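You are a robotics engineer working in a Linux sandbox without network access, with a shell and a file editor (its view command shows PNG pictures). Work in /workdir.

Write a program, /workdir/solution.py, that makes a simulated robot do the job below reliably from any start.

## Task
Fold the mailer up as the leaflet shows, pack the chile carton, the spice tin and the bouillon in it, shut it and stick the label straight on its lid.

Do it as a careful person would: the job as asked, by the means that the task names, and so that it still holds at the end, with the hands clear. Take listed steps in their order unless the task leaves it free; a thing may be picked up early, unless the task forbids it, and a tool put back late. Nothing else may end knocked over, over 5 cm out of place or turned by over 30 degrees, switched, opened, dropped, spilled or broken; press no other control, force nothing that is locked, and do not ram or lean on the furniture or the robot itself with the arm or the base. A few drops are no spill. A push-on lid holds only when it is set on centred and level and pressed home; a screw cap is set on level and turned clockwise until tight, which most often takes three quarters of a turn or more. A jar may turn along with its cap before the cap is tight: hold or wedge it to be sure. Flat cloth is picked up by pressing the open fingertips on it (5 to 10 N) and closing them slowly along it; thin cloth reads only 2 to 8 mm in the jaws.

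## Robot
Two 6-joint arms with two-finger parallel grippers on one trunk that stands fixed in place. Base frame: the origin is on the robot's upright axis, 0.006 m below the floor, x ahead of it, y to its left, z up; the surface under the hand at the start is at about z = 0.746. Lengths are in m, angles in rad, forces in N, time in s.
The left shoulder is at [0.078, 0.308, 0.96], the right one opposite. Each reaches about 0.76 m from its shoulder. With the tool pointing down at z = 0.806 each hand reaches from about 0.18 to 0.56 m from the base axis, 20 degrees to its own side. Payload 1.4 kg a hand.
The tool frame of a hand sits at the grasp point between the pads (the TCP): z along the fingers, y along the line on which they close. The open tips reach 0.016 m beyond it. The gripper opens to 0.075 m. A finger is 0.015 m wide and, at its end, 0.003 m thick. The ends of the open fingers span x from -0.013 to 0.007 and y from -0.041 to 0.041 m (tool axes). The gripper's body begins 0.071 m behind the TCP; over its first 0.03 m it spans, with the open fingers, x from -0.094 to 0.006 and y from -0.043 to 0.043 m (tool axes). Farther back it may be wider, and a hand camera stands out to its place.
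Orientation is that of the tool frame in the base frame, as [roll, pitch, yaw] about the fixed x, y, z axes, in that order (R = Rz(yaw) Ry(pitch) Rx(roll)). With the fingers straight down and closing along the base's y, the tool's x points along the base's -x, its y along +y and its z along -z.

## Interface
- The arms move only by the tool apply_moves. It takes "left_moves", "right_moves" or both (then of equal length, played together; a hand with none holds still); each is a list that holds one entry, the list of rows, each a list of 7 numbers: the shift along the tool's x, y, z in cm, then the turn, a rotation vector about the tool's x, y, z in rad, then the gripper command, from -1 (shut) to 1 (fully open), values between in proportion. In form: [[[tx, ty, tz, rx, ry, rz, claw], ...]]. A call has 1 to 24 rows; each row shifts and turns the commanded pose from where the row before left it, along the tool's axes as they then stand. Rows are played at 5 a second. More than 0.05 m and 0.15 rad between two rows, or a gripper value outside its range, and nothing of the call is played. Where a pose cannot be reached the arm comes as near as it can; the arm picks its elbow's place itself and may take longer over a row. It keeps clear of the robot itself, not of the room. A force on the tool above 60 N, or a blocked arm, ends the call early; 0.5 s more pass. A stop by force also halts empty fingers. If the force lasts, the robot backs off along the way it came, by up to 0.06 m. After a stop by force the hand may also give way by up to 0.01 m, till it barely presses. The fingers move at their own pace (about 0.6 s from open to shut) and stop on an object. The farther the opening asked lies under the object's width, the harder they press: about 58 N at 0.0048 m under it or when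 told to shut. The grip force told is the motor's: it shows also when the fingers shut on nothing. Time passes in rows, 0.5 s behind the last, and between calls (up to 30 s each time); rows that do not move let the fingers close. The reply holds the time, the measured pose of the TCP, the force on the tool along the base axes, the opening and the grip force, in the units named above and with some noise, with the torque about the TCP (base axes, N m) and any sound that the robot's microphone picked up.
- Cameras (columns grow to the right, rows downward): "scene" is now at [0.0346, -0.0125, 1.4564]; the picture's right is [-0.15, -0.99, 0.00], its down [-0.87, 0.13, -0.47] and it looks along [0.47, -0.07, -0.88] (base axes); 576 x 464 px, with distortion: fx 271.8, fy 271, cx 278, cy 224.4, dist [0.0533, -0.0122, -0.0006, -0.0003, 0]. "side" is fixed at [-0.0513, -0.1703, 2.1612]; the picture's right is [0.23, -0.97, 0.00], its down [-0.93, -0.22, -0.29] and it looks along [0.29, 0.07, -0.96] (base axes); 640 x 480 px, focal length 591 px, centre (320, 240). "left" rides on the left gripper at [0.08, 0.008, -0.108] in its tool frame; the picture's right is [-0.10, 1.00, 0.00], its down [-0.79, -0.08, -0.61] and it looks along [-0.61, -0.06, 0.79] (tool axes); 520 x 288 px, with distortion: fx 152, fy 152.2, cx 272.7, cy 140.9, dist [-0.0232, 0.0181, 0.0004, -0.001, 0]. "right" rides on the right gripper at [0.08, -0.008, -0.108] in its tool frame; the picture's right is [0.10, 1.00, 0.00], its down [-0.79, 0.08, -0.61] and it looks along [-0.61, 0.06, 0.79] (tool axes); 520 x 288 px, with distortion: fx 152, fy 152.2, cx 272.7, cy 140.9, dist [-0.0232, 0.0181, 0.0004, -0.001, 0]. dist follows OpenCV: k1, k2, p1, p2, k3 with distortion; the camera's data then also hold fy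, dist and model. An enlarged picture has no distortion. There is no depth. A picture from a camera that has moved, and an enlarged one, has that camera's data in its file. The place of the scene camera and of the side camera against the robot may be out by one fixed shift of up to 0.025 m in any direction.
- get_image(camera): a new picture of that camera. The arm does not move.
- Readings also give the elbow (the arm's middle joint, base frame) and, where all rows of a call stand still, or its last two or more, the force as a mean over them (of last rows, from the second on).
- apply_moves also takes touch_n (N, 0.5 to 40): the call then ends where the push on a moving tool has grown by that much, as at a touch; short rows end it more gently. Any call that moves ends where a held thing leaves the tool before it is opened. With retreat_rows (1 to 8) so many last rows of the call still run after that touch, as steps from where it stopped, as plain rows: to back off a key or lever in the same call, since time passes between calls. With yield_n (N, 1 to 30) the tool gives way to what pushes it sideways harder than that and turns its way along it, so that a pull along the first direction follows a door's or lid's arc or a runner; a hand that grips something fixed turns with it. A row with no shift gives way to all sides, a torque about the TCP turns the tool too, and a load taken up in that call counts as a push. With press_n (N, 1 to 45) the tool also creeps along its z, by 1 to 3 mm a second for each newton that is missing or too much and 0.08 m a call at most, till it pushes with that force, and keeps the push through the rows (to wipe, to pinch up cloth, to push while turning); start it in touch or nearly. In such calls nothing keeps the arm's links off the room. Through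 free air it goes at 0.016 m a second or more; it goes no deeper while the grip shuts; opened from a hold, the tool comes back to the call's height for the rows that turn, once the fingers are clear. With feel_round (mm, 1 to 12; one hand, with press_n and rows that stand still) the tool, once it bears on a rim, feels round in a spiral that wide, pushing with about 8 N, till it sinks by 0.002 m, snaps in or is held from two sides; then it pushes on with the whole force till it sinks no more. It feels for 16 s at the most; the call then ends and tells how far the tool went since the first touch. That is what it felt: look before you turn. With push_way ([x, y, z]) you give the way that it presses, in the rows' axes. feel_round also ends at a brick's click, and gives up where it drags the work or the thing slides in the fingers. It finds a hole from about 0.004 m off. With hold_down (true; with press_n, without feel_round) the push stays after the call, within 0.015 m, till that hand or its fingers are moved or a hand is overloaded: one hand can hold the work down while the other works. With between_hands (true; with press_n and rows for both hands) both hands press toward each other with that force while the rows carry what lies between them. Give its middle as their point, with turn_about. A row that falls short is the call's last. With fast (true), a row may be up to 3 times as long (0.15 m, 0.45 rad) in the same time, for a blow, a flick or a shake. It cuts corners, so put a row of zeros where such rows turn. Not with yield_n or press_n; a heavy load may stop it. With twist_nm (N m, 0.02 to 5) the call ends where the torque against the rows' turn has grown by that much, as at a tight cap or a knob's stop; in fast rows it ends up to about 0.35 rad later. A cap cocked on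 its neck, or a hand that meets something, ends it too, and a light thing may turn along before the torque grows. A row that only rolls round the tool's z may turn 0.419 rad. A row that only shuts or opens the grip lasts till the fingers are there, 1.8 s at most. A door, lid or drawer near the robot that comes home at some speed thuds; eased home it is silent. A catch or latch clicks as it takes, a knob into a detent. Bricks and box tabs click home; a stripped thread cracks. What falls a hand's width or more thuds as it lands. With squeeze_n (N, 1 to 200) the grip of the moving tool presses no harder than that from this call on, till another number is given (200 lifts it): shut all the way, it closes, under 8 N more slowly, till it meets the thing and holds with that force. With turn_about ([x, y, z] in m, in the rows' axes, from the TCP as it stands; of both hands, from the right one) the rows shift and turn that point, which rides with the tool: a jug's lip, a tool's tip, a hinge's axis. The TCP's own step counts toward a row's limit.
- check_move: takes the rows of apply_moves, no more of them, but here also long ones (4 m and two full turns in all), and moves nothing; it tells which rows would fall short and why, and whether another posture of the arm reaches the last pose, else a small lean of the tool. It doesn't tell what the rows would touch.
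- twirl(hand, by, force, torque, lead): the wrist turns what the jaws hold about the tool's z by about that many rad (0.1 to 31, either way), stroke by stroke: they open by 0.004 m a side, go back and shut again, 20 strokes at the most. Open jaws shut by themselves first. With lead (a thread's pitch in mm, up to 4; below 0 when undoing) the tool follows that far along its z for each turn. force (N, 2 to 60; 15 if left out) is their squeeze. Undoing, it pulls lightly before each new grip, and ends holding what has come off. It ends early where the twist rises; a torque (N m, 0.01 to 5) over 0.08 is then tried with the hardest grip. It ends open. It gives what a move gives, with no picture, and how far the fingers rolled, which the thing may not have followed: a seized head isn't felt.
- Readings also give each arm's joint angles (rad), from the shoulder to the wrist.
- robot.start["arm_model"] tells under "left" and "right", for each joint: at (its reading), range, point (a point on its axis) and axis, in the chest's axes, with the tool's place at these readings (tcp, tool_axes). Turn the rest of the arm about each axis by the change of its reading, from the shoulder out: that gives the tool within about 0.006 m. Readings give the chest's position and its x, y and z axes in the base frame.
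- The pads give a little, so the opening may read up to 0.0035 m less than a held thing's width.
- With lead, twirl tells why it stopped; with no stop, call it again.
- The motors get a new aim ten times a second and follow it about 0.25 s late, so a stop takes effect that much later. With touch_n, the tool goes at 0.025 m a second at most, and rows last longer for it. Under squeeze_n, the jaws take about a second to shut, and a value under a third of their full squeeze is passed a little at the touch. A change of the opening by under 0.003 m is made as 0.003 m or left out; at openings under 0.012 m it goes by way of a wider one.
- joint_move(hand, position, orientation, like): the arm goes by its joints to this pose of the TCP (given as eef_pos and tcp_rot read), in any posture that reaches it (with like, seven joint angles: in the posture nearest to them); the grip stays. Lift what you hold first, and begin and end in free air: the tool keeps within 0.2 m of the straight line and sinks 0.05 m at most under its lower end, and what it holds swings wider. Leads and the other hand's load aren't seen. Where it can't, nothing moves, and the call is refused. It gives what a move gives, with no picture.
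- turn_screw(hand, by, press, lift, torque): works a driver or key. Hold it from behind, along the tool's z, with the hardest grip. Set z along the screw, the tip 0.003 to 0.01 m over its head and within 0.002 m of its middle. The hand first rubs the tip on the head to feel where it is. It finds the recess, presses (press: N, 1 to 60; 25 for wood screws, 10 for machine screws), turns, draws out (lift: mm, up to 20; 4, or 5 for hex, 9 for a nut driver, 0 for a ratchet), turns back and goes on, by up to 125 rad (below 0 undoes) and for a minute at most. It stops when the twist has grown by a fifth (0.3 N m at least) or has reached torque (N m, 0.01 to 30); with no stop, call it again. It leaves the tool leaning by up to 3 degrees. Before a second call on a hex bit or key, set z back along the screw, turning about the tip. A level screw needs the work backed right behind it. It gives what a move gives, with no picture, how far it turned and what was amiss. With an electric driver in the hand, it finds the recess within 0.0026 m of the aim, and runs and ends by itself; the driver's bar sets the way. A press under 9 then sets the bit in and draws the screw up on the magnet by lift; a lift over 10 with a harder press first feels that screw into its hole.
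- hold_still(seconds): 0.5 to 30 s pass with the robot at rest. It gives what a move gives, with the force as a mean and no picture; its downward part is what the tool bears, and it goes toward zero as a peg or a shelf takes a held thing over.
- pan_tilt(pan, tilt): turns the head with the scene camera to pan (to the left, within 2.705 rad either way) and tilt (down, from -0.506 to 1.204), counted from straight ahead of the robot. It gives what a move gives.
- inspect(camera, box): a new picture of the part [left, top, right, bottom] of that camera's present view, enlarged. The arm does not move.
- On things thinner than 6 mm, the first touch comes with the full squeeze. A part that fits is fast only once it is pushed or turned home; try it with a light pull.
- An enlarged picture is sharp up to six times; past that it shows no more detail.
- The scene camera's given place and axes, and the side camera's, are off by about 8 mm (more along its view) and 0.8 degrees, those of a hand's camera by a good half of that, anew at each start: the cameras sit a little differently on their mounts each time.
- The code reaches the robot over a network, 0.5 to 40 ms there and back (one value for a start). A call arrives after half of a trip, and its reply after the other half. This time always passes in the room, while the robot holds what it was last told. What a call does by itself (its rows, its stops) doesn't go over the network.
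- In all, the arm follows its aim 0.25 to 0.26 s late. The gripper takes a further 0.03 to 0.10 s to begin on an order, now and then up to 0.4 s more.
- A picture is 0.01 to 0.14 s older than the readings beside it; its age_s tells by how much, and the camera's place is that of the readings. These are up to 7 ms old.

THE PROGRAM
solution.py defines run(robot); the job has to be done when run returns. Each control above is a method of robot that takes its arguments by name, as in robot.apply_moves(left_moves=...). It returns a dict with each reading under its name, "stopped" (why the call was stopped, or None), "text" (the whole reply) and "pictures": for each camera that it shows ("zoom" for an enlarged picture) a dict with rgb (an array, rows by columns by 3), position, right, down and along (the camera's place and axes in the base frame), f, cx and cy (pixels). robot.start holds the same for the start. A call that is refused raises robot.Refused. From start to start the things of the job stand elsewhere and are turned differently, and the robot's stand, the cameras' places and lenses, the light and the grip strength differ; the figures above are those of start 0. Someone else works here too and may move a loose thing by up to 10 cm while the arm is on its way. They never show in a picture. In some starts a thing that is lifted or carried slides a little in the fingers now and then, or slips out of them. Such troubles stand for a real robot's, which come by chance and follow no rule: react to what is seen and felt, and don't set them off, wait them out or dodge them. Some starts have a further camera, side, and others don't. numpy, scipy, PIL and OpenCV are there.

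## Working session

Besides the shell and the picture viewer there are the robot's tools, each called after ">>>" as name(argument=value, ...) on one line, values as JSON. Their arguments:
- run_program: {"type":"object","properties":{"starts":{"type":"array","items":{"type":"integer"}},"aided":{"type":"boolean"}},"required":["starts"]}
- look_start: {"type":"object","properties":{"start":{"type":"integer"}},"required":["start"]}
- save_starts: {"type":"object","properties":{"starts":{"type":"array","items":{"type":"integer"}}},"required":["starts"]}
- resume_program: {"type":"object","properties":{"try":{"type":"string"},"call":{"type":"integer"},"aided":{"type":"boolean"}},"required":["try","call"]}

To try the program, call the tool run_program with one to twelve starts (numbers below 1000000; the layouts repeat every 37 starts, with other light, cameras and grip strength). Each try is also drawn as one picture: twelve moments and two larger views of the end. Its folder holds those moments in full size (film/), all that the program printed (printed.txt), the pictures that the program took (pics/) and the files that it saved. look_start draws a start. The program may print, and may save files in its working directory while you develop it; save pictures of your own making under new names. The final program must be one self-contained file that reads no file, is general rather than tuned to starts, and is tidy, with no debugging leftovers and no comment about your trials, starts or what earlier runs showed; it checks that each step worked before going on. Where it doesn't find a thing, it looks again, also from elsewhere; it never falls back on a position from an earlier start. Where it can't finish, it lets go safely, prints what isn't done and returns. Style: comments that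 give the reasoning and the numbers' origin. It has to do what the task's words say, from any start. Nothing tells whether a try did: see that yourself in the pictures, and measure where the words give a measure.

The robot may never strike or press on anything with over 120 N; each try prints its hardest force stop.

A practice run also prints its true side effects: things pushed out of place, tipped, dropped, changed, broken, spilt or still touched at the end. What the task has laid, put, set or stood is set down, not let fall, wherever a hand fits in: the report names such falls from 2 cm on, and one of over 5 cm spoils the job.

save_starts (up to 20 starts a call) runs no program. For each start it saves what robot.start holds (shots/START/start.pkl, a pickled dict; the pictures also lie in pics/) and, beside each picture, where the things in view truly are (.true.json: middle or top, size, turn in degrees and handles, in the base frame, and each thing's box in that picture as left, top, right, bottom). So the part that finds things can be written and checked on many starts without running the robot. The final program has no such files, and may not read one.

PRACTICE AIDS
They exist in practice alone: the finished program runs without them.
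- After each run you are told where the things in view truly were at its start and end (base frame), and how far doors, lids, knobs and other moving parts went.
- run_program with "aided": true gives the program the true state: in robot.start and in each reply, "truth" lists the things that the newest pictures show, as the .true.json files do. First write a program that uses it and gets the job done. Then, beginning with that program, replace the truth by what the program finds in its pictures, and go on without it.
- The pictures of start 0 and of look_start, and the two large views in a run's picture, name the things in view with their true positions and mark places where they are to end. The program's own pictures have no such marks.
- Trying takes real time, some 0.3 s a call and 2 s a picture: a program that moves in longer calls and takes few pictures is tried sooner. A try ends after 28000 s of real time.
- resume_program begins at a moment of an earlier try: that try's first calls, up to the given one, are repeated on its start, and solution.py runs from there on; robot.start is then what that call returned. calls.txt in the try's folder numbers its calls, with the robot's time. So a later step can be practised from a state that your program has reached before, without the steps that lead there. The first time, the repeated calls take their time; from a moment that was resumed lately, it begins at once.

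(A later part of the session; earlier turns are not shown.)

```bash
cd /workdir && cat src/15_arm.py && cat exp/grip2.py
```

```text
# Every hand pose below is that of the middle of the fingers' end, in the tool's axes.
TIP = frame(pos=(1 * MM, 0, 16 * MM))

# A moving joint trails its command by about this much (rad), which is its friction over its stiffness.
FRICTION_LAG = np.array([4, 21, 12, 11, 13, 11]) * MM
STIFFNESS = np.array([80, 80, 80, 10, 10, 10])       # N m a rad, from the force readings when pressing on the table

# Expected size of each error of an arm: a shift and a turn of each of its six links (a joint's zero is the
# turn about its axis), joint zeros, play, sag per N m of gravity, and the shift and turn of the camera's mount.
ERROR_SIZES = np.concatenate([np.tile([0.0015] * 3 + [0.008] * 3, 6), [0.015, 0.015, 0.02, 0.04, 0.04, 0.04],
                              [0.003] * 6, [1e-6, 0.0015, 0.0015, 0.008, 0.008, 1e-6], [0.004] * 3 + [0.008] * 3])
MOUNT_ERROR = slice(54, 60)
NO_LOAD = np.zeros((0, 3))


class Arm:
    """What is known of one arm: its errors, its last reading and the command it holds."""

    def __init__(self, side, start):
        self.side = side
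        self.sign = 1 if side == "right" else -1        # its side along the mailer's x
        self.chain = Chain(start["arm_model"][side], np.array(start["chest position"]))
        self.set_errors(np.zeros(len(ERROR_SIZES)))
        self.lag = FRICTION_LAG.copy()
        self.way = np.zeros(6)      # which way each joint was last driven, -1 to 1
        self.trim = np.zeros(6)     # what the readings asked to be added to the command in this posture
        self.push = np.zeros(3)     # the force (N) that the fingertips are to exert
        self.claw = 1.0
        self.holding = False
        self.load = NO_LOAD         # points on what it carries, in the hand's frame
        self.mount = None           # its camera's told pose in the hand's frame
        self.read(start)
        self.adopt()

    def read(self, reply):
        rot = Rotation.from_euler("xyz", reply[self.side + "_tcp_rot"]).as_matrix()
        self.told = frame(rot, reply[self.side + "_eef_pos"])
        self.q = self.chain.solve(self.told)[0]
        self.width, self.grip_force = reply[self.side + "_grip_width"], reply[self.side + "_grip_force"]
        self.force = np.array(reply.get(self.side + "_mean force", reply[self.side + "_force"]))

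    def adopt(self):
        """Take the measured pose as the commanded one, as the robot does after a stop."""
        self.command, self.aim, self.goal = self.told, self.q, self.pose
        self.way, self.trim, self.push = np.zeros(6), np.zeros(6), np.zeros(3)

    def set_errors(self, errors):
        self.errors = errors
        self.offsets = errors[36:42] + np.sum(errors[:36].reshape(6, 6)[:, 3:] * self.chain.axes, axis=1)
        self.bends = [frame(pos=point) @ small_pose(v) @ frame(pos=-point)
                      for point, v in zip(self.chain.points, errors[:36].reshape(6, 6))]

    def weight_torques(self, q):
        """Gravity's torque at each joint, from rough link masses (kg); the calibration scales it."""
        tool, points, axes = self.chain.links(q)
        places = np.array([points[0], (points[1] + points[2]) / 2, (points[2] + points[3]) / 2, points[4],
                           carry(tool, self.chain.wrist), carry(tool, [-0.04, 0, -0.08])])
        masses = np.triu(np.tile([0, 1.4, 1.0, 0.45, 0.35, 0.7], (6, 1)))
        levers = masses @ places - masses.sum(1)[:, None] * points
        return 9.81 * (axes[:, 1] * levers[:, 0] - axes[:, 0] * levers[:, 1])

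    def true_pose(self, q, way=0, torques=None):
        """Where the fingertips truly are at these joint readings."""
        zeros, play, sag = self.errors[36:54].reshape(3, 6)
        angles = q + zeros + play * way + sag * (self.weight_torques(q) if torques is None else torques)
        pose = np.eye(4)
        for bend, point, axis, angle in zip(self.bends, self.chain.points, self.chain.axes, angles - self.chain.zero):
            rot = turn(axis, angle)
            pose = pose @ bend @ frame(rot, point - rot @ point)
        return pose @ self.chain.tool @ TIP

    @property
    def pose(self):
        return self.true_pose(self.q, self.way)

    def angles_for(self, pose, way=0):
        """The joint readings at which the fingertips are truly at this pose, and their margin to the limits."""
        nominal = pose @ inverse(TIP)
        for _ in range(3):
            q = self.chain.solve(nominal)[0]
            nominal = pose @ inverse(self.true_pose(q, way)) @ self.chain.pose(q)
        return self.chain.solve(nominal)

    def roughly(self, pose):
        """As angles_for, but quicker and to a degree or so: for planning."""
        q, margin = self.chain.solve(pose @ inverse(TIP))
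        return q - self.offsets, margin

    def lead_for(self, q, push):
        """How far each joint's command has to lead for the fingertips to exert a force."""
        tool, points, axes = self.chain.links(q)
        return np.cross(axes, (tool @ TIP)[:3, 3] - points) @ push / STIFFNESS

    def row_to(self, q):
        """The row that brings the joints to q: each is led by its friction lag the way it is going."""
        self.way = np.clip(self.way + (q - self.aim) / 0.002, -1, 1)
        self.aim = q
        lead = self.lag * self.way + self.trim + self.lead_for(q, self.push)
        pose = self.chain.pose(np.clip(q + lead, *(self.chain.limits + (0.02, -0.02)).T))
        step, self.command = inverse(self.command) @ pose, pose
        spin = Rotation.from_matrix(step[:3, :3]).as_rotvec()
        return [*map(float, 100 * step[:3, 3]), *map(float, spin), float(self.claw)]


def halves(row):
    """Two rows that together make this one."""
    shift, spin = np.array(row[:3]) / 2, np.array(row[3:6]) / 2
    later = Rotation.from_rotvec(-spin).apply(shift)
    return [[*map(float, part), *map(float, spin), row[6]] for part in (shift, later)]


def pointing(along, edge):
    """Tool axes with the fingers pointing along one direction and their straight edge (camera side) toward another."""
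    z = unit(along)
    x = unit(edge - z * (z @ edge))
    return np.column_stack([x, np.cross(z, x), z])


def leaning(arm, out, back=0, spin=0):
    """Tool axes (in the mailer's) of a hand that leans to its own side and back toward the robot, in degrees.
    Its camera is on the robot's side; a spin of 90 brings that to the hand's own side."""
    return (turn(EY, arm.sign * out * DEG) @ turn(EX, back * DEG) @ turn(EZ, arm.sign * spin * DEG)
            @ pointing(-EZ, -EY))


def claw_for(opening):
    return float(np.clip(opening / 0.0375 - 1, -1, 1))


class Step:
    """A pose for the fingertips, the force (N) and the opening (m) they are to have there, and the fewest rows to it."""

    def __init__(self, pose, push=None, opening=None, rows=1, folds=None):
        self.pose, self.push, self.opening, self.rows, self.folds = pose, push, opening, rows, folds

    def held(self, seconds):
        return [self, Step(self.pose, self.push, rows=round(5 * seconds), folds=self.folds)]


class Hands:
    """Moves both arms along paths of true fingertip poses."""

    def __init__(self, robot):
        self.robot = robot
        self.arms = {side: Arm(side, robot.start) for side in SIDES}
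        self.left, self.right = self.arms["left"], self.arms["right"]
        self.clicks = 0

    def read(self, reply):
        self.clicks += reply["text"].count("click")
        for arm in self.arms.values():
            arm.read(reply)

    def play(self, rows, **options):
        try:
            reply = self.robot.apply_moves(**{arm.side + "_moves": [r] for arm, r in rows.items()}, **options)
        except self.robot.Refused as refusal:
            reply = self.robot.hold_still(seconds=0.5) | {"stopped": str(refusal)}
        self.read(reply)
        short = [arm for arm in rows if arm.side + " hand out of reach" in reply["text"]]
        for arm in self.arms.values() if reply["stopped"] else short:
            self.restate(arm)
        return reply["stopped"] or ("out of reach" if short else None)

    def restate(self, arm):
        """After a stop or a row that fell short the robot's commanded pose is unknown: give it outright."""
        angles = Rotation.from_matrix(arm.told[:3, :3]).as_euler("xyz")
        arm.adopt()
        try:
            self.read(self.robot.joint_move(hand=arm.side, position=arm.told[:3, 3].tolist(), orientation=angles.tolist()))
        except self.robot.Refused:
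            pass

    def move(self, paths, pace=0.025, by_joints=False, rest=2, **options):
        """Take each arm through its steps (equally many for each), at up to `pace` m a row; tell why it stopped."""
        paths = {arm: [s if isinstance(s, Step) else Step(s) for s in (path if isinstance(path, list) else [path])]
                 for arm, path in paths.items()}
        rows = {arm: [] for arm in paths}
        for steps in zip(*paths.values()):
            legs = [(arm, step, arm.angles_for(step.pose, arm.way)[0]) for arm, step in zip(paths, steps)]
            count = 1
            for arm, step, angles in legs:
                # A row may turn 0.15 rad; 0.1 leaves room for the friction leads changing sides.
                gap = inverse(arm.goal) @ step.pose
                spin = max(np.linalg.norm(rotvec(gap[:3, :3])), *np.abs(angles - arm.aim))
                count = max(count, step.rows, np.linalg.norm(gap[:3, 3]) / pace, spin / 0.1)
            count = int(np.ceil(count))
            for arm, step, angles in legs:
                aim, push, claw = arm.aim, arm.push, arm.claw
                if np.allclose(step.pose, arm.goal):
                    angles = aim
                for t in np.arange(1, count + 1) / count:
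                    if step.push is not None:
                        arm.push = push + t * (step.push - push)
                    if step.opening is not None:
                        arm.claw = claw + t * (claw_for(step.opening) - claw)
                    if by_joints or angles is aim:
                        rows[arm].append(arm.row_to(aim + t * (angles - aim)))
                    else:
                        rows[arm].append(arm.row_to(arm.angles_for(blend(arm.goal, step.pose, t), arm.way)[0]))
                arm.goal = step.pose
        for arm in rows:
            rows[arm] += [[0.0] * 6 + [float(arm.claw)]] * rest
        holds = {arm: Step(arm.goal, arm.push, rows=3) for arm in self.arms.values() if arm not in rows and arm.push.any()}
        stopped = self.play_all(rows, **options)
        if stopped and holds:       # a stop also lets off the hand that stood still
            self.move(holds)
        return stopped

    def play_all(self, rows, **options):
        """Play any number of rows, halving those that are too long for one."""
        steps, todo = [], list(zip(*rows.values()))
        while todo:
            step = todo.pop(0)
            if all(np.linalg.norm(row[:3]) < 4.9 and np.linalg.norm(row[3:6]) < 0.148 for row in step):
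                steps.append(step)
            else:
                todo[:0] = zip(*map(halves, step))
        for first in range(0, len(steps), 24):
            stopped = self.play(dict(zip(rows, map(list, zip(*steps[first:first + 24])))), **options)
            if stopped:
                return stopped
        return None

    def settle(self, *arms, within=0.8 * MM, tries=3):
        """In free air: correct the command by the readings until the fingertips are where they should be."""
        for _ in range(tries):
            off = [arm for arm in arms if np.linalg.norm(arm.pose[:3, 3] - arm.goal[:3, 3]) > within]
            if not off:
                return
            for arm in off:
                error = arm.aim - arm.q
                moves = np.abs(error) > 0.0012
                onward = moves & (error * arm.way > 0)
                arm.trim = np.clip(np.where(onward, arm.trim + error, np.where(moves, 0, arm.trim)), -0.03, 0.03)
                arm.way = np.where(moves & ~onward, np.sign(error), arm.way)
            self.play_all({arm: [arm.row_to(arm.aim), arm.row_to(arm.aim)] for arm in off})


def run(robot):
    j=begin(robot); r=j.hands.robot
    def st(a): return f"{a.width*1000:.1f}/{r.last[a.side+'_grip_force']:.0f}"+('CRACK' if 'crack' in r.last['text'] else '')+('S' if r.last['stopped'] else '')
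    def op(a,w,rows,**k):
        a.claw=claw_for(w*MM); j.hands.play({a:[[0.0]*6+[a.claw]]*rows},**k); return st(a)
    getting_ready(j)
    for name in ('chile carton','bouillon'):
        j.find(name); s,pick=pack_pick(j,name,(15,-30,45),1); W=PACKS[name][1]*1000
        if s>25: continue
        a=pick.arm; above,at,lifted=pick.steps()
        j.travel(a,above.pose,above.opening,rest=2); j.move(a,[Step(shifted(at.pose,0.02*EZ),rows=2)]); j.hands.settle(a,within=2*MM); j.move(a,[at])
        out=[]
        for d in (-.5,0,.5,.5,1,1,1,1.5,1.5,1.5,2,2,2,2.5,2.5,3,3):
            op(a,W+14,3); op(a,W-d+6,3,squeeze_n=200); out.append(f"{d}>"+op(a,W-d+1,8,squeeze_n=3))
            if 'CRACK' in out[-1]: break
        op(a,75,5); say(name,a.side,*out,loud=True); j.withdraw(a)
```

```bash
cd /workdir && ls runs | tail -12; for d in runs/091_*; do echo $d; cut -c1-200 $d/printed.txt | tail -32; done | head -120
```

```text
089_start44
089_start45
089_start46
089_start47
089_start48
089_start49
089_start68
089_start70
090_start35
091_start35
091_start4
091_start68
runs/091_start35
chile carton left -0.5>51.9/0 0>53.9/0 0.5>51.5/2 0.5>53.5/0 1>51.7/1 1>52.8/0 1>51.3/3 1.5>52.1/0 1.5>52.1/0 1.5>52.1/0 2>50.4/6 2>50.4/6 2>50.4/5 2.5>50.4/5 2.5>50.6/4 3>51.0/2 3>49.9/0
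bouillon right -0.5>47.1/0 0>48.0/0 0.5>47.1/0 0.5>47.1/0 1>45.1/6 1>45.5/2 1>45.3/4 1.5>46.2/0 1.5>45.1/5 1.5>45.1/6 2>44.9/9 2>44.9/10 2>45.1/7 2.5>44.9/9 2.5>44.9/10 3>44.2/2 3>44.0/4
runs/091_start4
chile carton left -0.5>52.6/0 0>51.7/1 0.5>51.2/3 0.5>51.4/2 1>51.0/4 1>52.9/0 1>52.9/0 1.5>50.8/6 1.5>51.3/3 1.5>52.4/0 2>51.0/4 2>50.4/7 2>50.5/7 2.5>50.1/8 2.5>50.3/6 3>50.3/6 3>49.9/8
bouillon right -0.5>46.0/0 0>45.4/3 0.5>45.7/2 0.5>45.9/0 1>45.4/3 1>45.7/2 1>45.3/4 1.5>45.1/5 1.5>44.5/8 1.5>45.1/4 2>45.0/5 2>44.9/5 2>44.4/9 2.5>44.5/7 2.5>44.7/6 3>44.2/9 3>44.2/0CRACK
runs/091_start68
chile carton left -0.5>52.1/0 0>52.1/0 0.5>51.5/2 0.5>51.8/1 1>52.8/0 1>52.8/0 1>52.8/0 1.5>50.5/5 1.5>50.5/5 1.5>52.5/0 2>50.2/5 2>50.2/5 2>50.8/3 2.5>50.5/3 2.5>50.2/5 3>50.2/5 3>50.2/5
Traceback (most recent call last):
  File "solution.py", line 2986, in run
    j.travel(a,above.pose,above.opening,rest=2); j.move(a,[Step(shifted(at.pose,0.02*EZ),rows=2)]); j.hands.settle(a,within=2*MM); j.move(a,[at])
                                                 ~~~~~~^^^^^^^^^^^^^^^^^^^^^^^^^^^^^^^^^^^^^^^^^^^
  File "solution.py", line 1259, in move
    self.move_both({arm: steps}, **options)
    ~~~~~~~~~~~~~~^^^^^^^^^^^^^^^^^^^^^^^^^
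  File "solution.py", line 1256, in move_both
    raise Trouble(stopped)
<run_path>.Trouble: out of reach
```

```bash
cd /workdir && sed -n 1,270p src/50_fold.py
```

```text
# ------------------------------------------------------- folding up the tray

# A crease springs back to about 0.58 of the angle at which it was held for some seconds. So each is folded to
# about 150 degrees to rest at 90. The steps below give mm and degrees in the mailer's frame, and forces in N.

class Fold(Manoeuvre):
    """A manoeuvre that is to leave some creases at these angles; the first of them at no less than `least`."""

    def __init__(self, arm, make, touch, leaves, least, play=Job.move, **free):
        super().__init__(arm, make, touch, **free)
        self.leaves, self.least, self.play, self.crease = leaves, least, play, next(iter(leaves))
        self.tries = 0
        self.secure = lambda: True      # what else has to hold


def swaying(**leans):
    """Settings for a hand's lean at the start of a manoeuvre and at its end."""
    return leans | {"last_" + name: value for name, value in leans.items()}


def swayed(arm, leans, share):
    share = np.clip(share, 0, 1)
    return leaning(arm, *((1 - share) * leans[name] + share * leans["last_" + name] for name in ("out", "back", "spin")))


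def pressing(x, y, force, height=0):
    """A way to hold the mailer: pressed on the table, where that is clear of the other hand's steps."""
    def hold(job, arm, beside):
        def make(x, y, out, back, spin):
            above, near, on = (job.mailer.hand((x, y, height + z), leaning(arm, out, back, spin)) for z in (30, 10, 3))
            return [Step(above, opening=0), Step(near, rows=2), Step(on, rows=3), Step(on, counter - force * EZ)]

        # The table's friction alone takes only about 9 N, so the hold also pulls against half of the other hand's push.
        pushes = np.array([NO_PUSH] + [step.push for step in beside if step.push is not None])
        counter = (pushes.max(0) + pushes.min(0)) * (-0.5, -0.5, 0)
        touch = dict.fromkeys(PANELS, 15) if height else {}
        *steps, last = job.steps_for(Manoeuvre(arm, make, touch, x=x, y=y, out=(30, 0, 42), back=(15, -15, 35), spin=(0, -90, 130)), beside)
        job.reach(arm, steps[0])
        job.move(arm, steps[1:], rest=0)
        if arm.pose[2, 3] > arm.goal[2, 3] + 0.012:
            raise Trouble("something is in the holding hand's way")
        # The robot calls a press that needs too great a lead "blocked" and lets off: then press less.
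        for less in (0, 5, 10):
            if not job.hands.move({arm: Step(arm.goal, last.push + less * EZ, rows=4)}):
                break

    return hold


def fold_in_turn(job, hold, *folds):
    """Make some folds with one hand while the other holds the mailer."""
    mailer, arm = job.mailer, folds[0].arm

    def left_to_do():
        return [fold for fold in folds if mailer.angles[fold.crease] < fold.least or not fold.secure()]

    def attempt():
        making_room(job)
        todo, before, steps = left_to_do(), dict(mailer.angles), []
        for fold in todo:
            steps += job.steps_for(fold)
            mailer.angles |= fold.leaves
        mailer.angles = before
        job.steadying = job.other(arm)
        hold(job, job.steadying, steps)
        job.look_if_still()
        for fold in todo:
            first, *steps = job.steps_for(fold)
            job.reach(arm, first)
            fold.tries += 1
            fold.play(job, arm, steps)
            mailer.angles |= fold.leaves
            job.park(arm)
            if fold is not todo[-1]:
                job.look(fold.leaves)
            if fold in left_to_do():
                break

    insist(job, "fold the " + " and the ".join(dict.fromkeys(fold.crease for fold in folds)), lambda: not left_to_do(), attempt,
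           [name for fold in folds for name in fold.leaves], tries=5 + len(folds))


def prise(job, arm, edge, lift, tries):
    """The tip is blunt and cannot wedge under flat card. So it lifts the edge by friction, by `lift` mm, and eases off:
    the crease's own friction then keeps the edge a good mm off the table, which is enough for the tip.
    Tells how far the table and the edge were felt to be from where they were expected."""
    def go(*steps, rest=0):
        job.move(arm, moved(steps, felt), rest=rest)
        return (arm.pose - arm.goal)[:3, 3]

    def slide_in(rise, inward_force, upward_force):
        """The table's friction may hold the tip short of the edge: then it bears down less and less."""
        floor = arm.pose[2, 3]
        for ease in (0, 1.5, 3, 4.5, 6):
            lag = go(edge.step(0, rise, (inward_force, upward_force + ease)), rest=1)
            if lag @ inward > -0.5 * MM or arm.pose[2, 3] > floor + 2 * MM:
                break

    felt, inward, rise = np.zeros(3), job.mailer.way(edge.inward), -1
    felt += (go(edge.step(-3 - tries, 8), edge.step(-2 - tries, -2, (0, -1)), rest=2) - 2 * MM) * EZ
    slide_in(rise, 3.5, 0)
    top = arm.pose[2, 3] + lift * MM
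    while rise < lift + 8 and (short := (top - arm.pose[2, 3]) / MM) > 0.5:      # the joints stick, so go by the readings
        rise += max(short, 1.2)
        lag = go(edge.step(0, rise, (3.5, 0), rows=2))
    felt += np.clip(lag @ inward - 2 * MM, -4 * MM, 2 * MM) * inward
    go(edge.step(0, rise, rows=8), edge.step(-4.5, rise, rows=4), edge.step(-3.5, -2, (0, -1)))
    slide_in(-2, 5, -1)
    return felt


def push_along(job, arm, steps):
    """Work against a spring of uncertain force. Where the hand falls short it pushes harder from then on,
    by the 0.2 N a mm with which the arms give way."""
    more = 0
    for step in steps:
        for _ in range(3):
            job.move(arm, [Step(step.pose, step.push + more * unit(step.push), rows=step.rows)])
            short = (step.pose - arm.pose)[:3, 3] @ unit(step.push) / MM
            if short < 2.5:
                break
            more += 0.2 * min(short, 6)
        if short < -13:      # nothing takes up the push
            raise Trouble("the finger has slipped off")


def front_wall_lift(job, arm):
    def edge_at(x):
        return Edge(job.mailer, (arm.sign * x, -129.4), EY, arm.sign * EX, fork=38, ramp=9)

    def make(x, ramp, lean):
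        def behind(angle, force, radius=None):
            # As the wall rises the tip also draws toward the crease, and so works its way under.
            run, rise = polar(radius or np.interp(angle, (0, 10, 60), (62, 61, 50)), angle)
            return edge_at(x).step(63 - run, rise, polar(force, np.interp(angle, (0, 25, 60, 150), (-5, 32, 25, -60))),
                                   np.interp(angle, (60, 100), (ramp, 10)), np.interp(angle, (25, 100), (0, lean)),
                                   folds={"front wall": angle})

        now = job.mailer.angles["front wall"]
        first = edge_at(x).step(-6, 30) if now < 5 else moved([behind(max(now - 20, 0), 0, 75)], 0.02 * EZ)[0]
        # A crease that has been folded before resists fully only from where that ended.
        pushes = [behind(angle, np.interp(angle, (now, now / 0.58), (0, 5.8)) if now > 5 else 5.8)
                  for angle in (0, 10, 25, 40, 55, 70, 90, 110, 128) if angle > now - 25]
        # Past 145 degrees the ears would buckle.
        return [first, *pushes, *behind(144, 5.8).held(15), behind(115, 3), behind(90, 0), behind(70, 0), behind(66, 0, 85)]

    def play(job, arm, steps):
        if job.mailer.angles["front wall"] < 5:
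            steps = moved(steps, prise(job, arm, edge_at(fold.settings["x"]), (3.4, 2.7, 2)[fold.tries % 3], fold.tries))
            push_along(job, arm, steps[:3])
            del steps[:3]
        job.move(arm, steps)

    fold = Fold(arm, make, {"front wall": 40}, {"front wall": 83, "left front ear": -5, "right front ear": -5}, 72, play,
                x=(26, 24, 40), ramp=(22, 12, 24), lean=(25, 0, 35))
    return fold


def by_front_wall(job, arm, beside, upright=87, force=15):
    """A way to hold the mailer once its front wall is up. This also sets that wall almost upright:
    if it leant inward at all, the side walls would catch on it."""
    def make(x, lean):
        above, on = (on_front_wall(job.mailer, arm, x, lean, radius) for radius in (85, 36))
        return [Step(above, opening=0.03), Step(on), Step(on_front_wall(job.mailer, arm, x, lean, 36, upright), -force * EZ, 0.003)]

    above, on, down = job.steps_for(Manoeuvre(arm, make, {"front wall": 50, "lid": 0}, x=(25, 0, 65), lean=(20, 0, 38)), beside)
    job.reach(arm, above)
    job.move(arm, [on], rest=0)
    job.grip(arm, 35)
    job.move(arm, [Step(shifted(down.pose, (arm.pose - on.pose)[:3, 3]), down.push, rows=3)])
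    job.mailer.angles["front wall"] = max(job.mailer.angles["front wall"], 88)


def tipped(pose, degrees):
    """A pose of the blank with its left side raised about its right edge; below 0, the other way round."""
    edge = np.sign(degrees) * 0.2 * EX
    return pose @ frame(pos=edge) @ frame(turn(EY, degrees * DEG)) @ frame(pos=-edge)


def blank_tipping(job, place):
    """Lift the blank's left side by its front wall, draw it to a place and set it down."""
    mailer = job.mailer

    def make(x, lean):
        def at(pose, **more):
            return on_front_wall(Mailer(pose, mailer.angles), job.right, x, lean, **more)

        return [Step(at(mailer.pose, radius=85), opening=0.04), Step(at(mailer.pose), rows=3),
                Step(at(tipped(mailer.pose, 13)), opening=0, rows=5), Step(at(tipped(place, 13))),
                Step(at(place, angle=80), rows=6), Step(at(place, angle=80), opening=0.04, rows=3), Step(at(place, radius=85, angle=80))]

    return Manoeuvre(job.right, make, {"front wall": 40}, x=(30, 25, 60), lean=(15, 0, 35))


def on_lower_finger(mailer, y, ahead, back=14, load=0, out=0, slope=0):
    """The open left hand with the lid on its lower finger, at some angle of the back wall. That finger's inner face is level:
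    the loose blank would slide off a finger's back."""
    folds = {"back wall": back, "lid": 10 * load}
    lid = mailer.folded(folds)["lid"]
    at = carry(lid, np.array([-70 - ahead / 4, y, -2]) * MM) / MM - (*polar(out, ahead), 0)
    rot = pointing((*polar(1, ahead), -slope), (0, -1, (14 - back) / 200 + slope * (0.3 + np.sin(ahead * DEG))))
    return Step(mailer.hand(at, rot, (6, 37, 0)), mailer.way(2.5 * load * lid[:3, 2]), 0.074, 2, folds if load else None)


def start_back_wall(job):
    """The back wall has no free edge, so it is raised by the lid. To let a left finger in under that, past the weak
    crease of the wing, the right hand tips the blank up; then it changes over to holding the floor."""
    def lifting(y, ahead):
        return [on_lower_finger(mailer, y, ahead, *at) for at in ((14,), (25, 0.7), (38, 1), (52, 1), (64, 1), (64, 1), (48, 0.5), (24,), (20, 0, 100))]

    def entering(ahead, slope):
        """The hand goes in sloping, which keeps its camera over the raised side of the blank."""
        return [on_lower_finger(Mailer(flat, mailer.angles), lift.settings["y"], ahead, back, 0, out, slope) for back, out in ((17, 100), (8, 12))]

    mailer, left, right = job.mailer, job.left, job.right
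    making_room(job)
    tipping = job.steps_for(blank_tipping(job, job.work_place))
    job.reach(right, tipping[0])
    job.look_if_still()
    job.move(right, tipping[1:2])
    job.grip(right, 30)
    job.steadying, lag = right, right.pose - right.goal
    job.move(right, tipping[2:4])
    mailer.pose = flat = shifted(job.work_place, (right.pose - right.goal - lag)[:3, 3] * (1, 1, 0))
    lift = Manoeuvre(left, lifting, {"left lid wing": 90, "lid": 90}, y=(220, 200, 225), ahead=(10, 0, 40))
    level, *later = job.steps_for(lift)
    try:
        mailer.pose = tipped(flat, 13)
        near, under = job.steps_for(Manoeuvre(left, entering, lift.touch, ahead=(lift.settings["ahead"], 0, 40), slope=(0.55, 0.1, 0.55)))
        job.reach(left, near)
    finally:
        mailer.pose = flat
    job.move(left, [under], rest=0)
    job.move_both({right: tipping[4:], left: [level] * 3})
    right.holding, mailer.angles["back wall"] = False, 14
    pressing((0, -40, 50), (10, -15, 30), 22)(job, right, later)
    job.look()
    job.move(left, lift.steps())
    mailer.angles["back wall"] = 27


def under_lid(mailer, back, ahead, down, load=1.0, out=0):
    """The left fingers under the lid, with the back wall at some angle. They are level, so as to spare the wing's weak crease."""
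    folds = {"back wall": back, "lid": load * np.interp(back, (0, 31, 70, 125), (0, 10, 10, 4)), "left lid wing": 25 * load * (back < 60)}
    lid = mailer.folded(folds)["lid"]
    x, depth = np.interp(back, (12, 25, 50), (-108, -80, -70)), np.interp(back, (12, 50), (10, 5))
    y = np.interp(back, (70, 125), (205, 135))      # at last by its crease, or it would bend down on the front wall
    at = carry(lid, np.array([x, y, -depth]) * MM) / MM
    push = mailer.way(350 / (y - 66.5) * load * min(1, back / 31) * lid[:3, 2])
    rot = pointing((*polar(1, ahead), -np.interp(back, (12, 25, 40, 80, 125), (0.3, 0.05, 0, 0.1, down))), -EY)
    return Step(mailer.hand(at - (*polar(out, ahead), 0), rot), push, 0, folds=folds)


def back_wall_push(job):
    def make(ahead, last_ahead, down):
        def at(back, **more):
            return under_lid(job.mailer, back, np.interp(back, (50, 110), (ahead, last_ahead)), down, **more)

        now = job.mailer.angles["back wall"]
        steps = moved([at(now - 7, load=0, out=out) for out in (100, 0)], 0)
        steps += [at(back, load=min((back - now) / 35, 1)) for back in (55, 70, 85, 100, 115, 130) if back > now]
        return steps + at(148).held(15) + [at(120, load=0.7), at(105, load=0.4), at(90, load=0.2), at(73, load=0), at(73, load=0, out=100)]

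    return Fold(job.left, make, {"left lid wing": 120, "lid": 40}, {"back wall": 83, "lid": 0, "left back ear": -5, "right back ear": -5},
                76, ahead=(10, 0, 35), last_ahead=(-10, -25, 15), down=(0.5, 0.2, 0.9))


def ear_push(job, arm, end):
    """Push an ear round with the shut fingers; `end` is -1 at the front wall and 1 at the back wall.
    The push is low and far out: higher up it would tip the wall, till the ear's corner locked on the card below."""
```

```bash
cd /workdir && cat src/48_slide.py | sed -n 1,45p; cat src/49_place.py; sed -n '/^def insist/,/^def /p' src/47_job.py; cat src/70_run.py
```

```text
# ------------------------------------------- bringing the blank within reach

class Edge:
    """A place on a free edge of the flat blank. `inward` is square to the edge, `camera` runs along it.
    The hand is open by `fork` mm and leans outward by `ramp` degrees, so that only its outer finger touches;
    it may also lean along the edge."""

    def __init__(self, mailer, at, inward, camera, fork=34, ramp=12, lean=0):
        self.mailer, self.at, self.inward, self.camera = mailer, np.append(at, 0), unit(inward), unit(camera)
        self.fork, self.ramp, self.lean = fork, ramp, lean
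        self.pad = -np.sign(np.cross(-EZ, self.camera) @ self.inward) * fork / 2      # the outer finger's tool y

    def step(self, inset, rise, push=(0, 0), ramp=None, lean=0, rows=3, folds=None):
        """The outer finger's tip so far in from the edge and so high, pushing inward and upward."""
        axes = (turn(np.cross(-EZ, self.inward), (ramp or self.ramp) * DEG) @ turn(np.cross(EZ, self.camera), (self.lean + lean) * DEG)
                @ pointing(-EZ, self.camera))
        pose = self.mailer.hand(self.at + inset * self.inward + rise * EZ, axes, (0, self.pad, 0))
        return Step(pose, self.mailer.way(push[0] * self.inward + push[1] * EZ), self.fork * MM, rows, folds)


def mirrored(places):
    return [(-x, y) for x, y in places]


# Places on the outline (mm) that face each other, across the blank or along it, to within the 17 degrees that friction allows.
RIGHT_EDGES = [(234.7, -12), (234.7, 12), (162.5, -86), (162.5, 86), (162.5, 102), (146, 194), (146, 215)]
FRONT_EDGES = [(50, -129.4), (85, -129.4), (120, -125.3), (205, -61.9)]
BACK_EDGES = [(10, 316.9), (50, 316.9), (130, 125.3), (205, 61.9)]
OPPOSITES = [pair for pair in (*product(mirrored(RIGHT_EDGES), RIGHT_EDGES),
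                               *product(FRONT_EDGES + mirrored(FRONT_EDGES), BACK_EDGES + mirrored(BACK_EDGES)))
             if np.abs(unit(np.subtract(*pair))).min() < 0.29]
BLANK_MIDDLE = frame(pos=(0, 0.065, 0))


def slide_path(start, end, bulge):
    """Poses for the blank, 25 mm or 6 degrees apart: it turns about its middle, which goes along a bow."""
    a, b = place_of(start @ BLANK_MIDDLE), place_of(end @ BLANK_MIDDLE)
    change = np.append((b - a)[:2], wrap(b[2] - a[2]))
    count = int(max((np.linalg.norm(change[:2]) + np.linalg.norm(bulge)) / 0.025, abs(change[2]) / 0.1)) + 2
    return [on_table(*(a + t * change + 4 * t * (1 - t) * np.append(bulge, 0)), start[2, 3]) @ inverse(BLANK_MIDDLE)
            for t in np.linspace(0, 1, count)]


def slide_grip(job, path, ignored=()):
    """The way to take the blank that can follow a path farthest: for each arm, an Edge at each pose that it gets to; or None."""
# ----------------------------------------------------- making room for the work

PANEL_MARKS = {name: np.vstack([PANEL_DOTS[name][::2], *(np.linspace(a, b, int(np.linalg.norm(b - a) / 0.02) + 1, endpoint=False)
                                                         for a, b in zip(panel[3], np.roll(panel[3], 1, axis=0)))])
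               for name, panel in PANELS.items()}
# Where fingers come down beside the blank to raise a wall.
LANDINGS = {"front wall": grid_mm((20, 50, 80), (-150,)), "back wall": grid_mm((-180, -215, -250), (175, 205, 235)),
            "left outer wall": grid_mm((-265,), (-20, 10, 40)), "right outer wall": grid_mm((265,), (-20, 10, 40))}
# Where a hand that folds the ears passes higher than a pack, but lower than the feeder's top.
EAR_ROOM = grid_mm((-180, 180), (0, 60, 120, 170))


def footprint(mailer):
    return np.vstack([carry(mailer.folded()[name], marks) for name, marks in PANEL_MARKS.items()]) * (1, 1, 0)


def work_area(mailer):
    """The table that has to be bare, in the mailer's frame."""
    return np.vstack([footprint(mailer), *(spots for name, spots in LANDINGS.items() if mailer.angles[name] < 70)])


def gap_to(thing, points):
    """From a thing to the nearest of some points on the table."""
    return min(thing.distance(points + up * EZ).min() for up in (5 * MM, 0.07))


def awkwardness(job, pose, area):
    """Both arms can do all their folds with the lid pointing away from the robot and the floor about 0.41 m ahead.
    The feeder and the leaflet must stay where they are; a pack in the way only costs time."""
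    x, y, yaw = place_of(pose)
    total = ((x - 0.412) / 0.022) ** 2 + (min(x - 0.375, 0) / 0.008) ** 2 + (y / 0.075) ** 2 + (wrap(yaw / DEG + 88, 360) / 6) ** 2
    for name, thing in job.room.things.items():
        gap = gap_to(thing, carry(pose, area if name in PACKS or job.mailer.angles["right back ear"] > 70 else np.vstack([area, EAR_ROOM])))
        total += 0.8 * (gap < 0.025) if name in PACKS else np.interp(gap, (-0.05, 0.012, 0.03, 0.09), (500, 10, 2, 0))
    return total


def choose_work_place(job, area):
    return min((on_table(x, y, yaw * DEG, job.mailer.pose[2, 3]) for x in np.arange(0.38, 0.435, 0.01)
                for y in np.arange(-0.15, 0.25, 0.015) for yaw in (-94, -88, -82, -76)), key=lambda pose: awkwardness(job, pose, area))


def clear_paths(job):
    """Ways to the work place, the clearest first."""
    def cost(path):
        points = np.vstack([carry(pose, marks) for pose in path[1:]])
        # The table ends about 0.15 m from the robot's axis, and card that hangs far over catches on its edge.
        return (len(path) + 2 * shortfall(points[:, 0], 110)
                + sum(shortfall(thing.distance(points), 20) * (0.05 if name in PACKS else 3) for name, thing in job.room.things.items()))

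    marks = footprint(job.mailer) + 5 * MM * EZ
    return sorted((slide_path(job.mailer.pose, job.work_place, bulge) for bulge in grid_mm(*[(-100, -50, 0, 50, 100)] * 2)[:, :2]), key=cost)


def grips_along(job, path):
    """The grips, one after the other, that would bring the blank to the end of a path if no pack were in the way; or none."""
    grips = []
    while len(path) > 1 and (grip := slide_grip(job, path, ignored=PACKS)):
        grips, path = grips + [grip], path[len(grip[job.left]) - 1:]
    return grips * (len(path) == 1)


def finger_marks(grips):
    """Where the fingers are lower than a pack in some grips of the blank."""
    steps, low = [edge.step(-6, 0) for grip in grips for edges in grip.values() for edge in edges], HAND_POINTS[:, 2] > -0.03
    return [carry(step.pose, (HAND_POINTS + step.opening * HAND_SPREAD)[low]) for step in steps]


def on_front_wall(mailer, arm, x, lean, radius=40, angle=None):
    """The pose of a hand that has the front wall between its fingers."""
    wall = mailer.pose @ mailer.folded(angle and {"front wall": angle})["front wall"]
    rot = turn(EZ, arm.sign * lean * DEG) @ pointing(EY, arm.sign * EX)
    return wall @ frame(rot, np.array([arm.sign * x, -66.5 - radius, 0]) * MM)


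def drag(job, path):
    """Once the front wall is up, it is the mailer's handle."""
    def dragging(arm):
        def make(x, lean):
            def at(pose, radius=38):
                return on_front_wall(Mailer(pose, job.mailer.angles), arm, x, lean, radius)

            return [Step(at(path[0], 85), opening=0.03), Step(at(path[0])), *(Step(at(pose), opening=0) for pose in path[::-2][::-1]),
                    Step(at(path[-1]), opening=0.03, rows=5), Step(at(path[-1], 85))]

        return Manoeuvre(arm, make, {"front wall": 50}, x=(15, 0, 60), lean=(15, 0, 38))

    manoeuvre = job.easiest(dragging(arm) for arm in (job.left, job.right))[1]
    arm, (above, on, *steps) = manoeuvre.arm, manoeuvre.steps()
    job.reach(arm, above)
    job.look_if_still()
    job.move(arm, [on], rest=0)
    job.grip(arm, 35)
    lag = (arm.pose - arm.goal)[:3, 3] * (1, 1, 0)
    *steps, last, opened, off = moved(steps, lag)
    job.move(arm, [*steps, last], pace=0.012)
    job.bear_on({arm: last}, {arm: np.eye(3)[:2]}, {})
    job.move(arm, [Step(arm.goal, opening=opened.opening, rows=5), off])
    arm.holding, job.mailer.pose = False, path[-1]


def making_room(job):
    """See where the things are now, bring the mailer to a good place, and move the packs out of the way."""
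    def bring():
        flat, paths = job.mailer.angles["front wall"] < 60, clear_paths(job)
        path, grips = next(((path, grips) for path in paths[:15] if flat and (grips := grips_along(job, path))), (paths[0], []))
        clear(np.vstack([*(carry(pose, footprint(job.mailer)) for pose in path[1:]), carry(job.work_place, area), *finger_marks(grips[:1])]))
        if flat:
            slide_blank(job, slide_grip(job, path))
        else:
            drag(job, path)

    def is_placed():
        return (np.linalg.norm(place_of(inverse(job.work_place) @ job.mailer.pose) * (1, 1, 0.2)) < 0.016     # as near as the hands can bring it
                or awkwardness(job, job.mailer.pose, area) < awkwardness(job, job.work_place, area) + 1.7)

    def clear(points):
        def is_clear(name):
            job.update(name)
            return gap_to(job.room.things[name], points) > 0.008

        for name in PACKS:
            if name in job.room.things and gap_to(job.room.things[name], points) < 0.008:
                insist(job, f"move the {name} out of the way", lambda: is_clear(name), lambda: set_aside(job, name, points), tries=5)

    for name in sorted(job.room.things.keys() - {"leaflet"}):
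        job.update(name)
    area = work_area(job.mailer)
    job.work_place = choose_work_place(job, area)
    insist(job, "bring the mailer within reach", is_placed, bring, tries=8)
    clear(carry(job.mailer.pose, area))


def insist(job, what, done, act, creases=(), tries=3):
    """Do a step, and again as long as the pictures do not show it done. `creases` are those that it may move."""
    for _ in range(tries):
        if done():
            return
        try:
            act()
        except Trouble as trouble:
            print(f"While trying to {what}: {trouble}.")
        job.withdraw(job.left, job.right)
        job.look({name: job.mailer.angles[name] for name in creases})
    if not done():
        raise Trouble(f"could not {what}")


def survey(job):
# ------------------------------------------------------------- the whole job

STAGES = {"finding the things": getting_ready, "the front wall": front_wall, "the back wall": back_wall, "the ears": ears,
          "the side walls": sides, "packing": packing, "shutting the lid": shutting, "the label": labelling}


def run(robot):
    job, todo = Job(robot), dict(STAGES)
    try:
        for name, stage in STAGES.items():
            stage(job)
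            del todo[name]
    except (Trouble, robot.Refused) as trouble:
        print(f"Giving up: {trouble}. Not done: {', '.join(todo)}.")
    for arm in (job.left, job.right):
        with suppress(Trouble):
            job.withdraw(arm)
```

```bash
cd /workdir && cat tmp/fw2.py | head -40; python3 tmp/fw2.py 2>&1 | tail -45 | cut -c1-230; cat tk; cat lq
```

```text
import glob,re,sys
for d in sorted(glob.glob('runs/08[579]_start*')):
    L=open(d+'/log.txt').read().split('\n'); out=[]; cur=None
    for l in L:
        if 'front_wall' in l and l.startswith(('[','==')): break
        m=re.match(r'\d+ (go|push_along|play|hold) [lr](-?\d+),(-?\d+),(-?\d+) e(-?\d+),(-?\d+),(-?\d+) f(-?\d+),(-?\d+),(-?\d+)',l)
        if not m:
            if 'blank_tipping' in l or 'start_back' in l: break
            continue
        v=list(map(int,m.groups()[1:])); F=re.search(r' F(-?[\d.]+)',l)
        if m[1]=='hold': cur=None
        if m[1]=='go':
            if cur is None: cur=[f"T{v[8]}"]; out.append(cur); z0=v[2]+v[5]; ph=0; y0=v[1]; zs=None; continue
            if ph==0 and zs is None: zs=v[2]
            if ph==0 and v[2]!=zs: ph=1; cur.append(s)
            if ph==1 and v[2]<zs: ph=2; cur.append('>F'+(F[1] if F else '?'))
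            s=f"{v[2]+v[5]-z0}/{v[8]}"+('!' if v[4]>8 else '')
            if ph==1: cur.append(s+(f"F{F[1]}" if F else ''))
        if m[1]=='play' and cur and F: cur.append('='+F[1])
    print(d[5:].replace('_start','/'),' | '.join(' '.join(c) for c in out)[:190])
085/2 T8 1/6 3/-2 >F? | T8 1/6 3/-1 >F? | T7 2/1 4/-3 5/-4F1.7 6/-3F2.8 >F1.3 =85
085/24 T6 1/2 2/-1 2/-2 5/-3F1.9 >F? =87
085/25 T9 0/8 2/-3 >F? | T9 0/7 2/-2 >F? | T9 0/6 3/-3F1.4 >F? | T11 0/7 2/-2 >F? | T10 0/8 3/-3 >F? | T9 0/7 9/-1! >F?
085/26 T6 1/2 0/-2 2/-2F1.4 4/-2F2.7 >F1.1 =86
085/28 T8 0/4 1/0 1/-2 3/-4F1.9 >F? =87
085/29 T8 1/3 2/-2 4/-3F1.8 >F? =87
085/30 T4 0/1 1/-2 1/-2 3/-2F1.4 4/-3F2.5 >F1.3 =86
085/32 T7 1/1 2/-2 3/-3F1.1 4/-3F2.6 >F1.2 =87
085/33 T18 0/10 2/-1 >F? | T14 0/14 3/-2F1.3 >F? =87
085/35 T7 1/3 2/-1 3/-2F1.4 3/-2 >F? =85
085/36 T6 1/2 2/-3 3/-3F1.9 >F? =86
085/4 T8 1/2 2/-4F1.2 2/-2 3/-3F2.2 4/-3F3.3 >F1.1 =88
087/25 T9 2/1 2/-3F1.4 3/-3 4/-3F2.6 >F1.1 =85
087/35 T7 1/3 2/-2 3/-2F1.4 4/-3F2.5 >F1.2 =85
087/38 T6 1/1 2/-2 2/0 3/-3F1.2 3/-2 >F? =85
087/39 T7 2/1 2/-2 4/-3F1.8 5/-2F2.9 >F1.3
087/4 T8 1/2 1/-2 2/-3 4/-3F2.4 >F1.3 =86
087/43 T6 0/1 0/-1 2/-1F1.5 4/-3F3.2 >F1.3 =86
087/50 T6 1/1 2/0 2/-2 3/-2F1.3 4/-3 >F? =84
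087/54 T4 0/2 0/-2 3/-3F2.9 >F-0.0 =87
087/62 T12 1/3 1/-3 3/-3F2.3 >F1.2 =14
087/63 T6 1/0 2/-2 3/-2 3/-4F1.7 4/-3 4/-3 >F? =86
087/68 T7 1/3 2/-1 3/-3F1.4 3/-3 4/-4 >F? =86
087/70 T12 1/1 3/-4F1.3 4/-4F2.7 >F1.3 =34
089/100 T7 0/2 0/-2 2/-3F1.1 2/-2 3/-3F2.4 >F1.2 =84
089/25 T11 1/3 2/-2 4/-2F2.5 >F1.2 =48
089/40 T6 1/2 1/-2 2/-2 3/-3F1.0 4/-3F2.5 >F1.2 =86
089/42 T6 1/0 1/-2 2/-4F2.1 >F? =86
089/44 T6 2/-1 3/0 3/-1 4/-3F1.3 4/-3 5/-3F3.3 >F1.2 =86
089/45 T9 2/0 1/-3 4/-3F2.6 >F1.0 =16
089/46 T6 0/2 2/-2 2/-2 3/-3F1.5 >F?
089/47 T6 1/1 2/-2 3/-1F1.1 4/-2F2.9 >F1.2 =86
089/48 T7 1/3 1/-1 1/-2 3/-3F2.1 >F? =87
089/49 T8 1/-2 9/-1! >F? | T6 1/0 9/-1! >F? | T6 2/1 10/-2! >F? | T7 1/2 9/0! >F? | T6 2/1 9/-2! >F? | T5 3/2 12/-2! >F?
089/68 T6 0/2 0/-1 1/-3 2/-3F1.8 >F?
089/70 T11 1/2 4/-2F2.2 4/-3 >F1.1 =36
#!/bin/bash
# ./tk start from to: compact tuck log
W=300 ./lq "$@" | grep -v recheck | sed 's/ tuck_in//;s/ f[-0-9,]*//g;s/\([lr]\)-\?[0-9]*,71,48 e\([-0-9]*,[-0-9]*\),[-0-9]*/b\2/;s/MAI\([-0-9]*,[-0-9]*\),[0-9]*/M\1/;s/ |//' | cut -c1-${W:-100}
#!/bin/bash
# as lg, without empty travels and the packs
W=400 ./lg "$@" | sed 's/ \(CAR\|TIN\|BOU\)[-0-9,\/]*//g' | grep -v "travel |\s*$" | cut -c1-${W:-150}
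```

```bash
cd /workdir && for s in 45 25 46 68; do echo "== $s"; n=$(grep -n -m1 "push_along" runs/089_start$s/log.txt | cut -d: -f1); sed -n "$((n-1)),$((n+16))p" runs/089_start$s/log.txt | sed 's/ \(CAR\|TIN\|BOU\)[-0-9,\/]*//g' | grep -v "travel |\s*$" | cut -c1-170; grep -m1 " hold .*f" runs/089_start$s/log.txt | cut -c1-100; done
```

```text
== 45
186 go l-40,-110,0 e-1,3,3 f-1,-7,4 w37.8/3 |
187 push_along l-40,-110,6 e-2,1,2 f0,-3,1 w37.5/2 |
188 push_along l-40,-109,16 e-2,0,0 f1,-6,-4 w37.8/3 | F8
189 push_along l-40,-101,30 e-2,-4,-2 f0,-6,-5 w37.8/3 | F20
190 push_along l-40,-101,30 e-2,-4,-2 f0,-8,-3 w37.8/4 |
191 push_along l-40,-101,30 e-2,-4,-2 f-1,-7,-4 w37.8/4 |
196 play l-40,-83,83 e-4,-5,-3 f-1,0,-2 | MAI400,150,747/-89/0 F16
198 insist r-7,28,33 e-1,-5,-3 f1,1,-2 | MAI399,150,747/-89/0
202 look 0.98 F16+2
203 recheck bouillon None True 0.99 err 1,-2,0/0
204 recheck chile carton None None 0.00
205 recheck chile carton right True 0.95 err 4,2,0/-1
206 recheck label feeder None True 0.99 err 2,2,0/0
207 recheck spice tin None True 0.93 err 3,0,0/-1
209 hold r-13,18,3 e-5,-3,5 f1,-3,1 | MAI400,151,747/-89/0
210 hold r-13,18,3 e1,-7,-12 f2,1,28 |
218 play l-27,-83,84 e-1,-1,0 f0,1,-1 | F87 Lfe-13 Rfe-13
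220 insist r-12,17,33 e-5,-4,-1 f-2,3,0 |
169 hold r-7,28,3 e-2,-4,3 f2,-2,2 |
== 25
179 go l-40,-111,0 e-4,-3,3 f0,-9,7 w37.5/3 |
180 push_along l-40,-111,7 e-3,2,2 f1,-3,1 w37.2/2 | MAI416,178,737/-88/0
181 push_along l-40,-109,17 e-4,1,-1 f0,-5,-4 w37.4/2 | F9
182 push_along l-40,-102,31 e-4,-4,-2 f0,-6,-6 w37.5/3 | F20
183 push_along l-40,-102,31 e-4,-3,-2 f0,-7,-5 w37.5/3 |
184 push_along l-40,-102,31 e-4,-3,-1 f0,-7,-4 w37.7/3 |
189 play l-40,-84,84 e0,1,-1 f0,2,0 | MAI425,177,737/-91/0 F48
191 insist r0,28,33 e1,-2,-10 f1,0,-1 | MAI422,176,737/-91/0
196 recheck bouillon None True 0.99 err 1,2,1/-0
197 recheck chile carton None None 0.82
198 recheck chile carton right None 0.98
199 recheck chile carton left True 0.98 err 2,3,1/0
200 recheck label feeder None True 0.99 err 2,2,0/1
201 recheck spice tin None True 0.92 err 0,1,0/0
203 hold r0,28,3 e-3,-2,5 f2,-3,1 |
204 hold r0,28,3 e2,-10,-17 f-1,3,27 |
212 play l-34,-83,85 e0,2,1 f0,2,0 | F86 Lfe-11 Rfe-11
214 insist r0,28,33 e-3,-5,-2 f-2,2,-2 | MAI422,175,737/-91/0
164 hold r0,28,3 e-5,-1,4 f1,-1,0 |
== 46
162 go l-40,-111,0 e-2,2,3 f-1,-7,3 w37.1/2 |
163 push_along l-40,-111,7 e-4,1,2 f1,-3,1 w37.1/2 |
164 push_along l-40,-109,17 e-3,0,-1 f0,-6,-4 w37.1/3 | F8
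165 push_along l-40,-101,31 e-3,-4,-2 f0,-6,-5 w37.1/4 | F20
166 push_along l-40,-101,31 e-3,-4,-1 f0,-7,-4 w37.4/4 |
167 push_along l-40,-101,31 e-4,-2,1 f0,-8,-4 w37.4/4 |
172 play l-40,-83,84 e-4,-1,-1 f0,1,-1 | MAI424,62,742/-94/0
174 insist r-4,24,33 e-2,4,2 f0,1,0 |
179 recheck bouillon None True 0.99 err 1,-1,1/0
180 recheck chile carton None True 0.99 err 1,1,1/-0
181 recheck label feeder None True 1.00 err 2,2,0/0
182 recheck spice tin None True 0.88 err 2,-1,0/2
184 hold r-12,25,3 e-1,2,3 f1,-3,1 |
185 hold r-12,25,3 e5,-5,-14 f4,-1,29 |
193 play l-29,-83,84 e0,3,2 f1,2,-1 | F86 Lfe-9 Rfe-9
195 insist r-12,24,33 e-3,2,3 f-1,0,-1 |
== front_wall call 199 t303 cpu23
200 recheck bouillon None True 0.99 err 1,-1,1/0
151 hold r-3,24,3 e-2,0,3 f0,-2,2 |
== 68
166 go l-35,-111,1 e-4,2,3 f-2,-6,4 w37.0/2 |
167 push_along l-35,-112,7 e-5,2,2 f1,-4,2 w37.0/2 |
168 push_along l-35,-110,17 e-4,0,-3 f-1,-5,-4 w37.3/3 | F6
169 push_along l-35,-102,31 e-5,-5,-6 f0,-6,-6 w37.3/3 | F17
170 push_along l-35,-102,31 e-5,-4,-4 f0,-7,-5 w37.3/4 |
171 push_along l-35,-102,31 e-5,-3,-3 f-1,-8,-5 w37.3/4 |
176 play l-35,-84,84 e-2,-1,-4 f0,1,-1 | MAI420,57,738/-93/0
178 insist r-10,25,33 e-1,3,3 f0,1,-1 |
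183 recheck bouillon None True 0.95 err 2,1,1/0
184 recheck chile carton None True 0.97 err -2,0,1/-0
185 recheck label feeder None True 0.99 err 0,2,0/0
186 recheck spice tin None True 0.93 err 0,1,0/1
188 hold r-8,25,3 e-2,1,5 f1,-3,1 |
189 hold r-8,25,3 e5,-6,-13 f3,-2,29 |
197 play l-25,-83,84 e1,2,0 f1,2,-1 | F86 Lfe-10 Rfe-10
199 insist r-8,25,33 e-3,1,-3 f0,-1,0 |
== front_wall call 203 t309 cpu25
204 recheck bouillon None True 0.95 err 2,1,1/0
155 hold r-10,25,3 e0,-4,1 f3,-3,1 |
```

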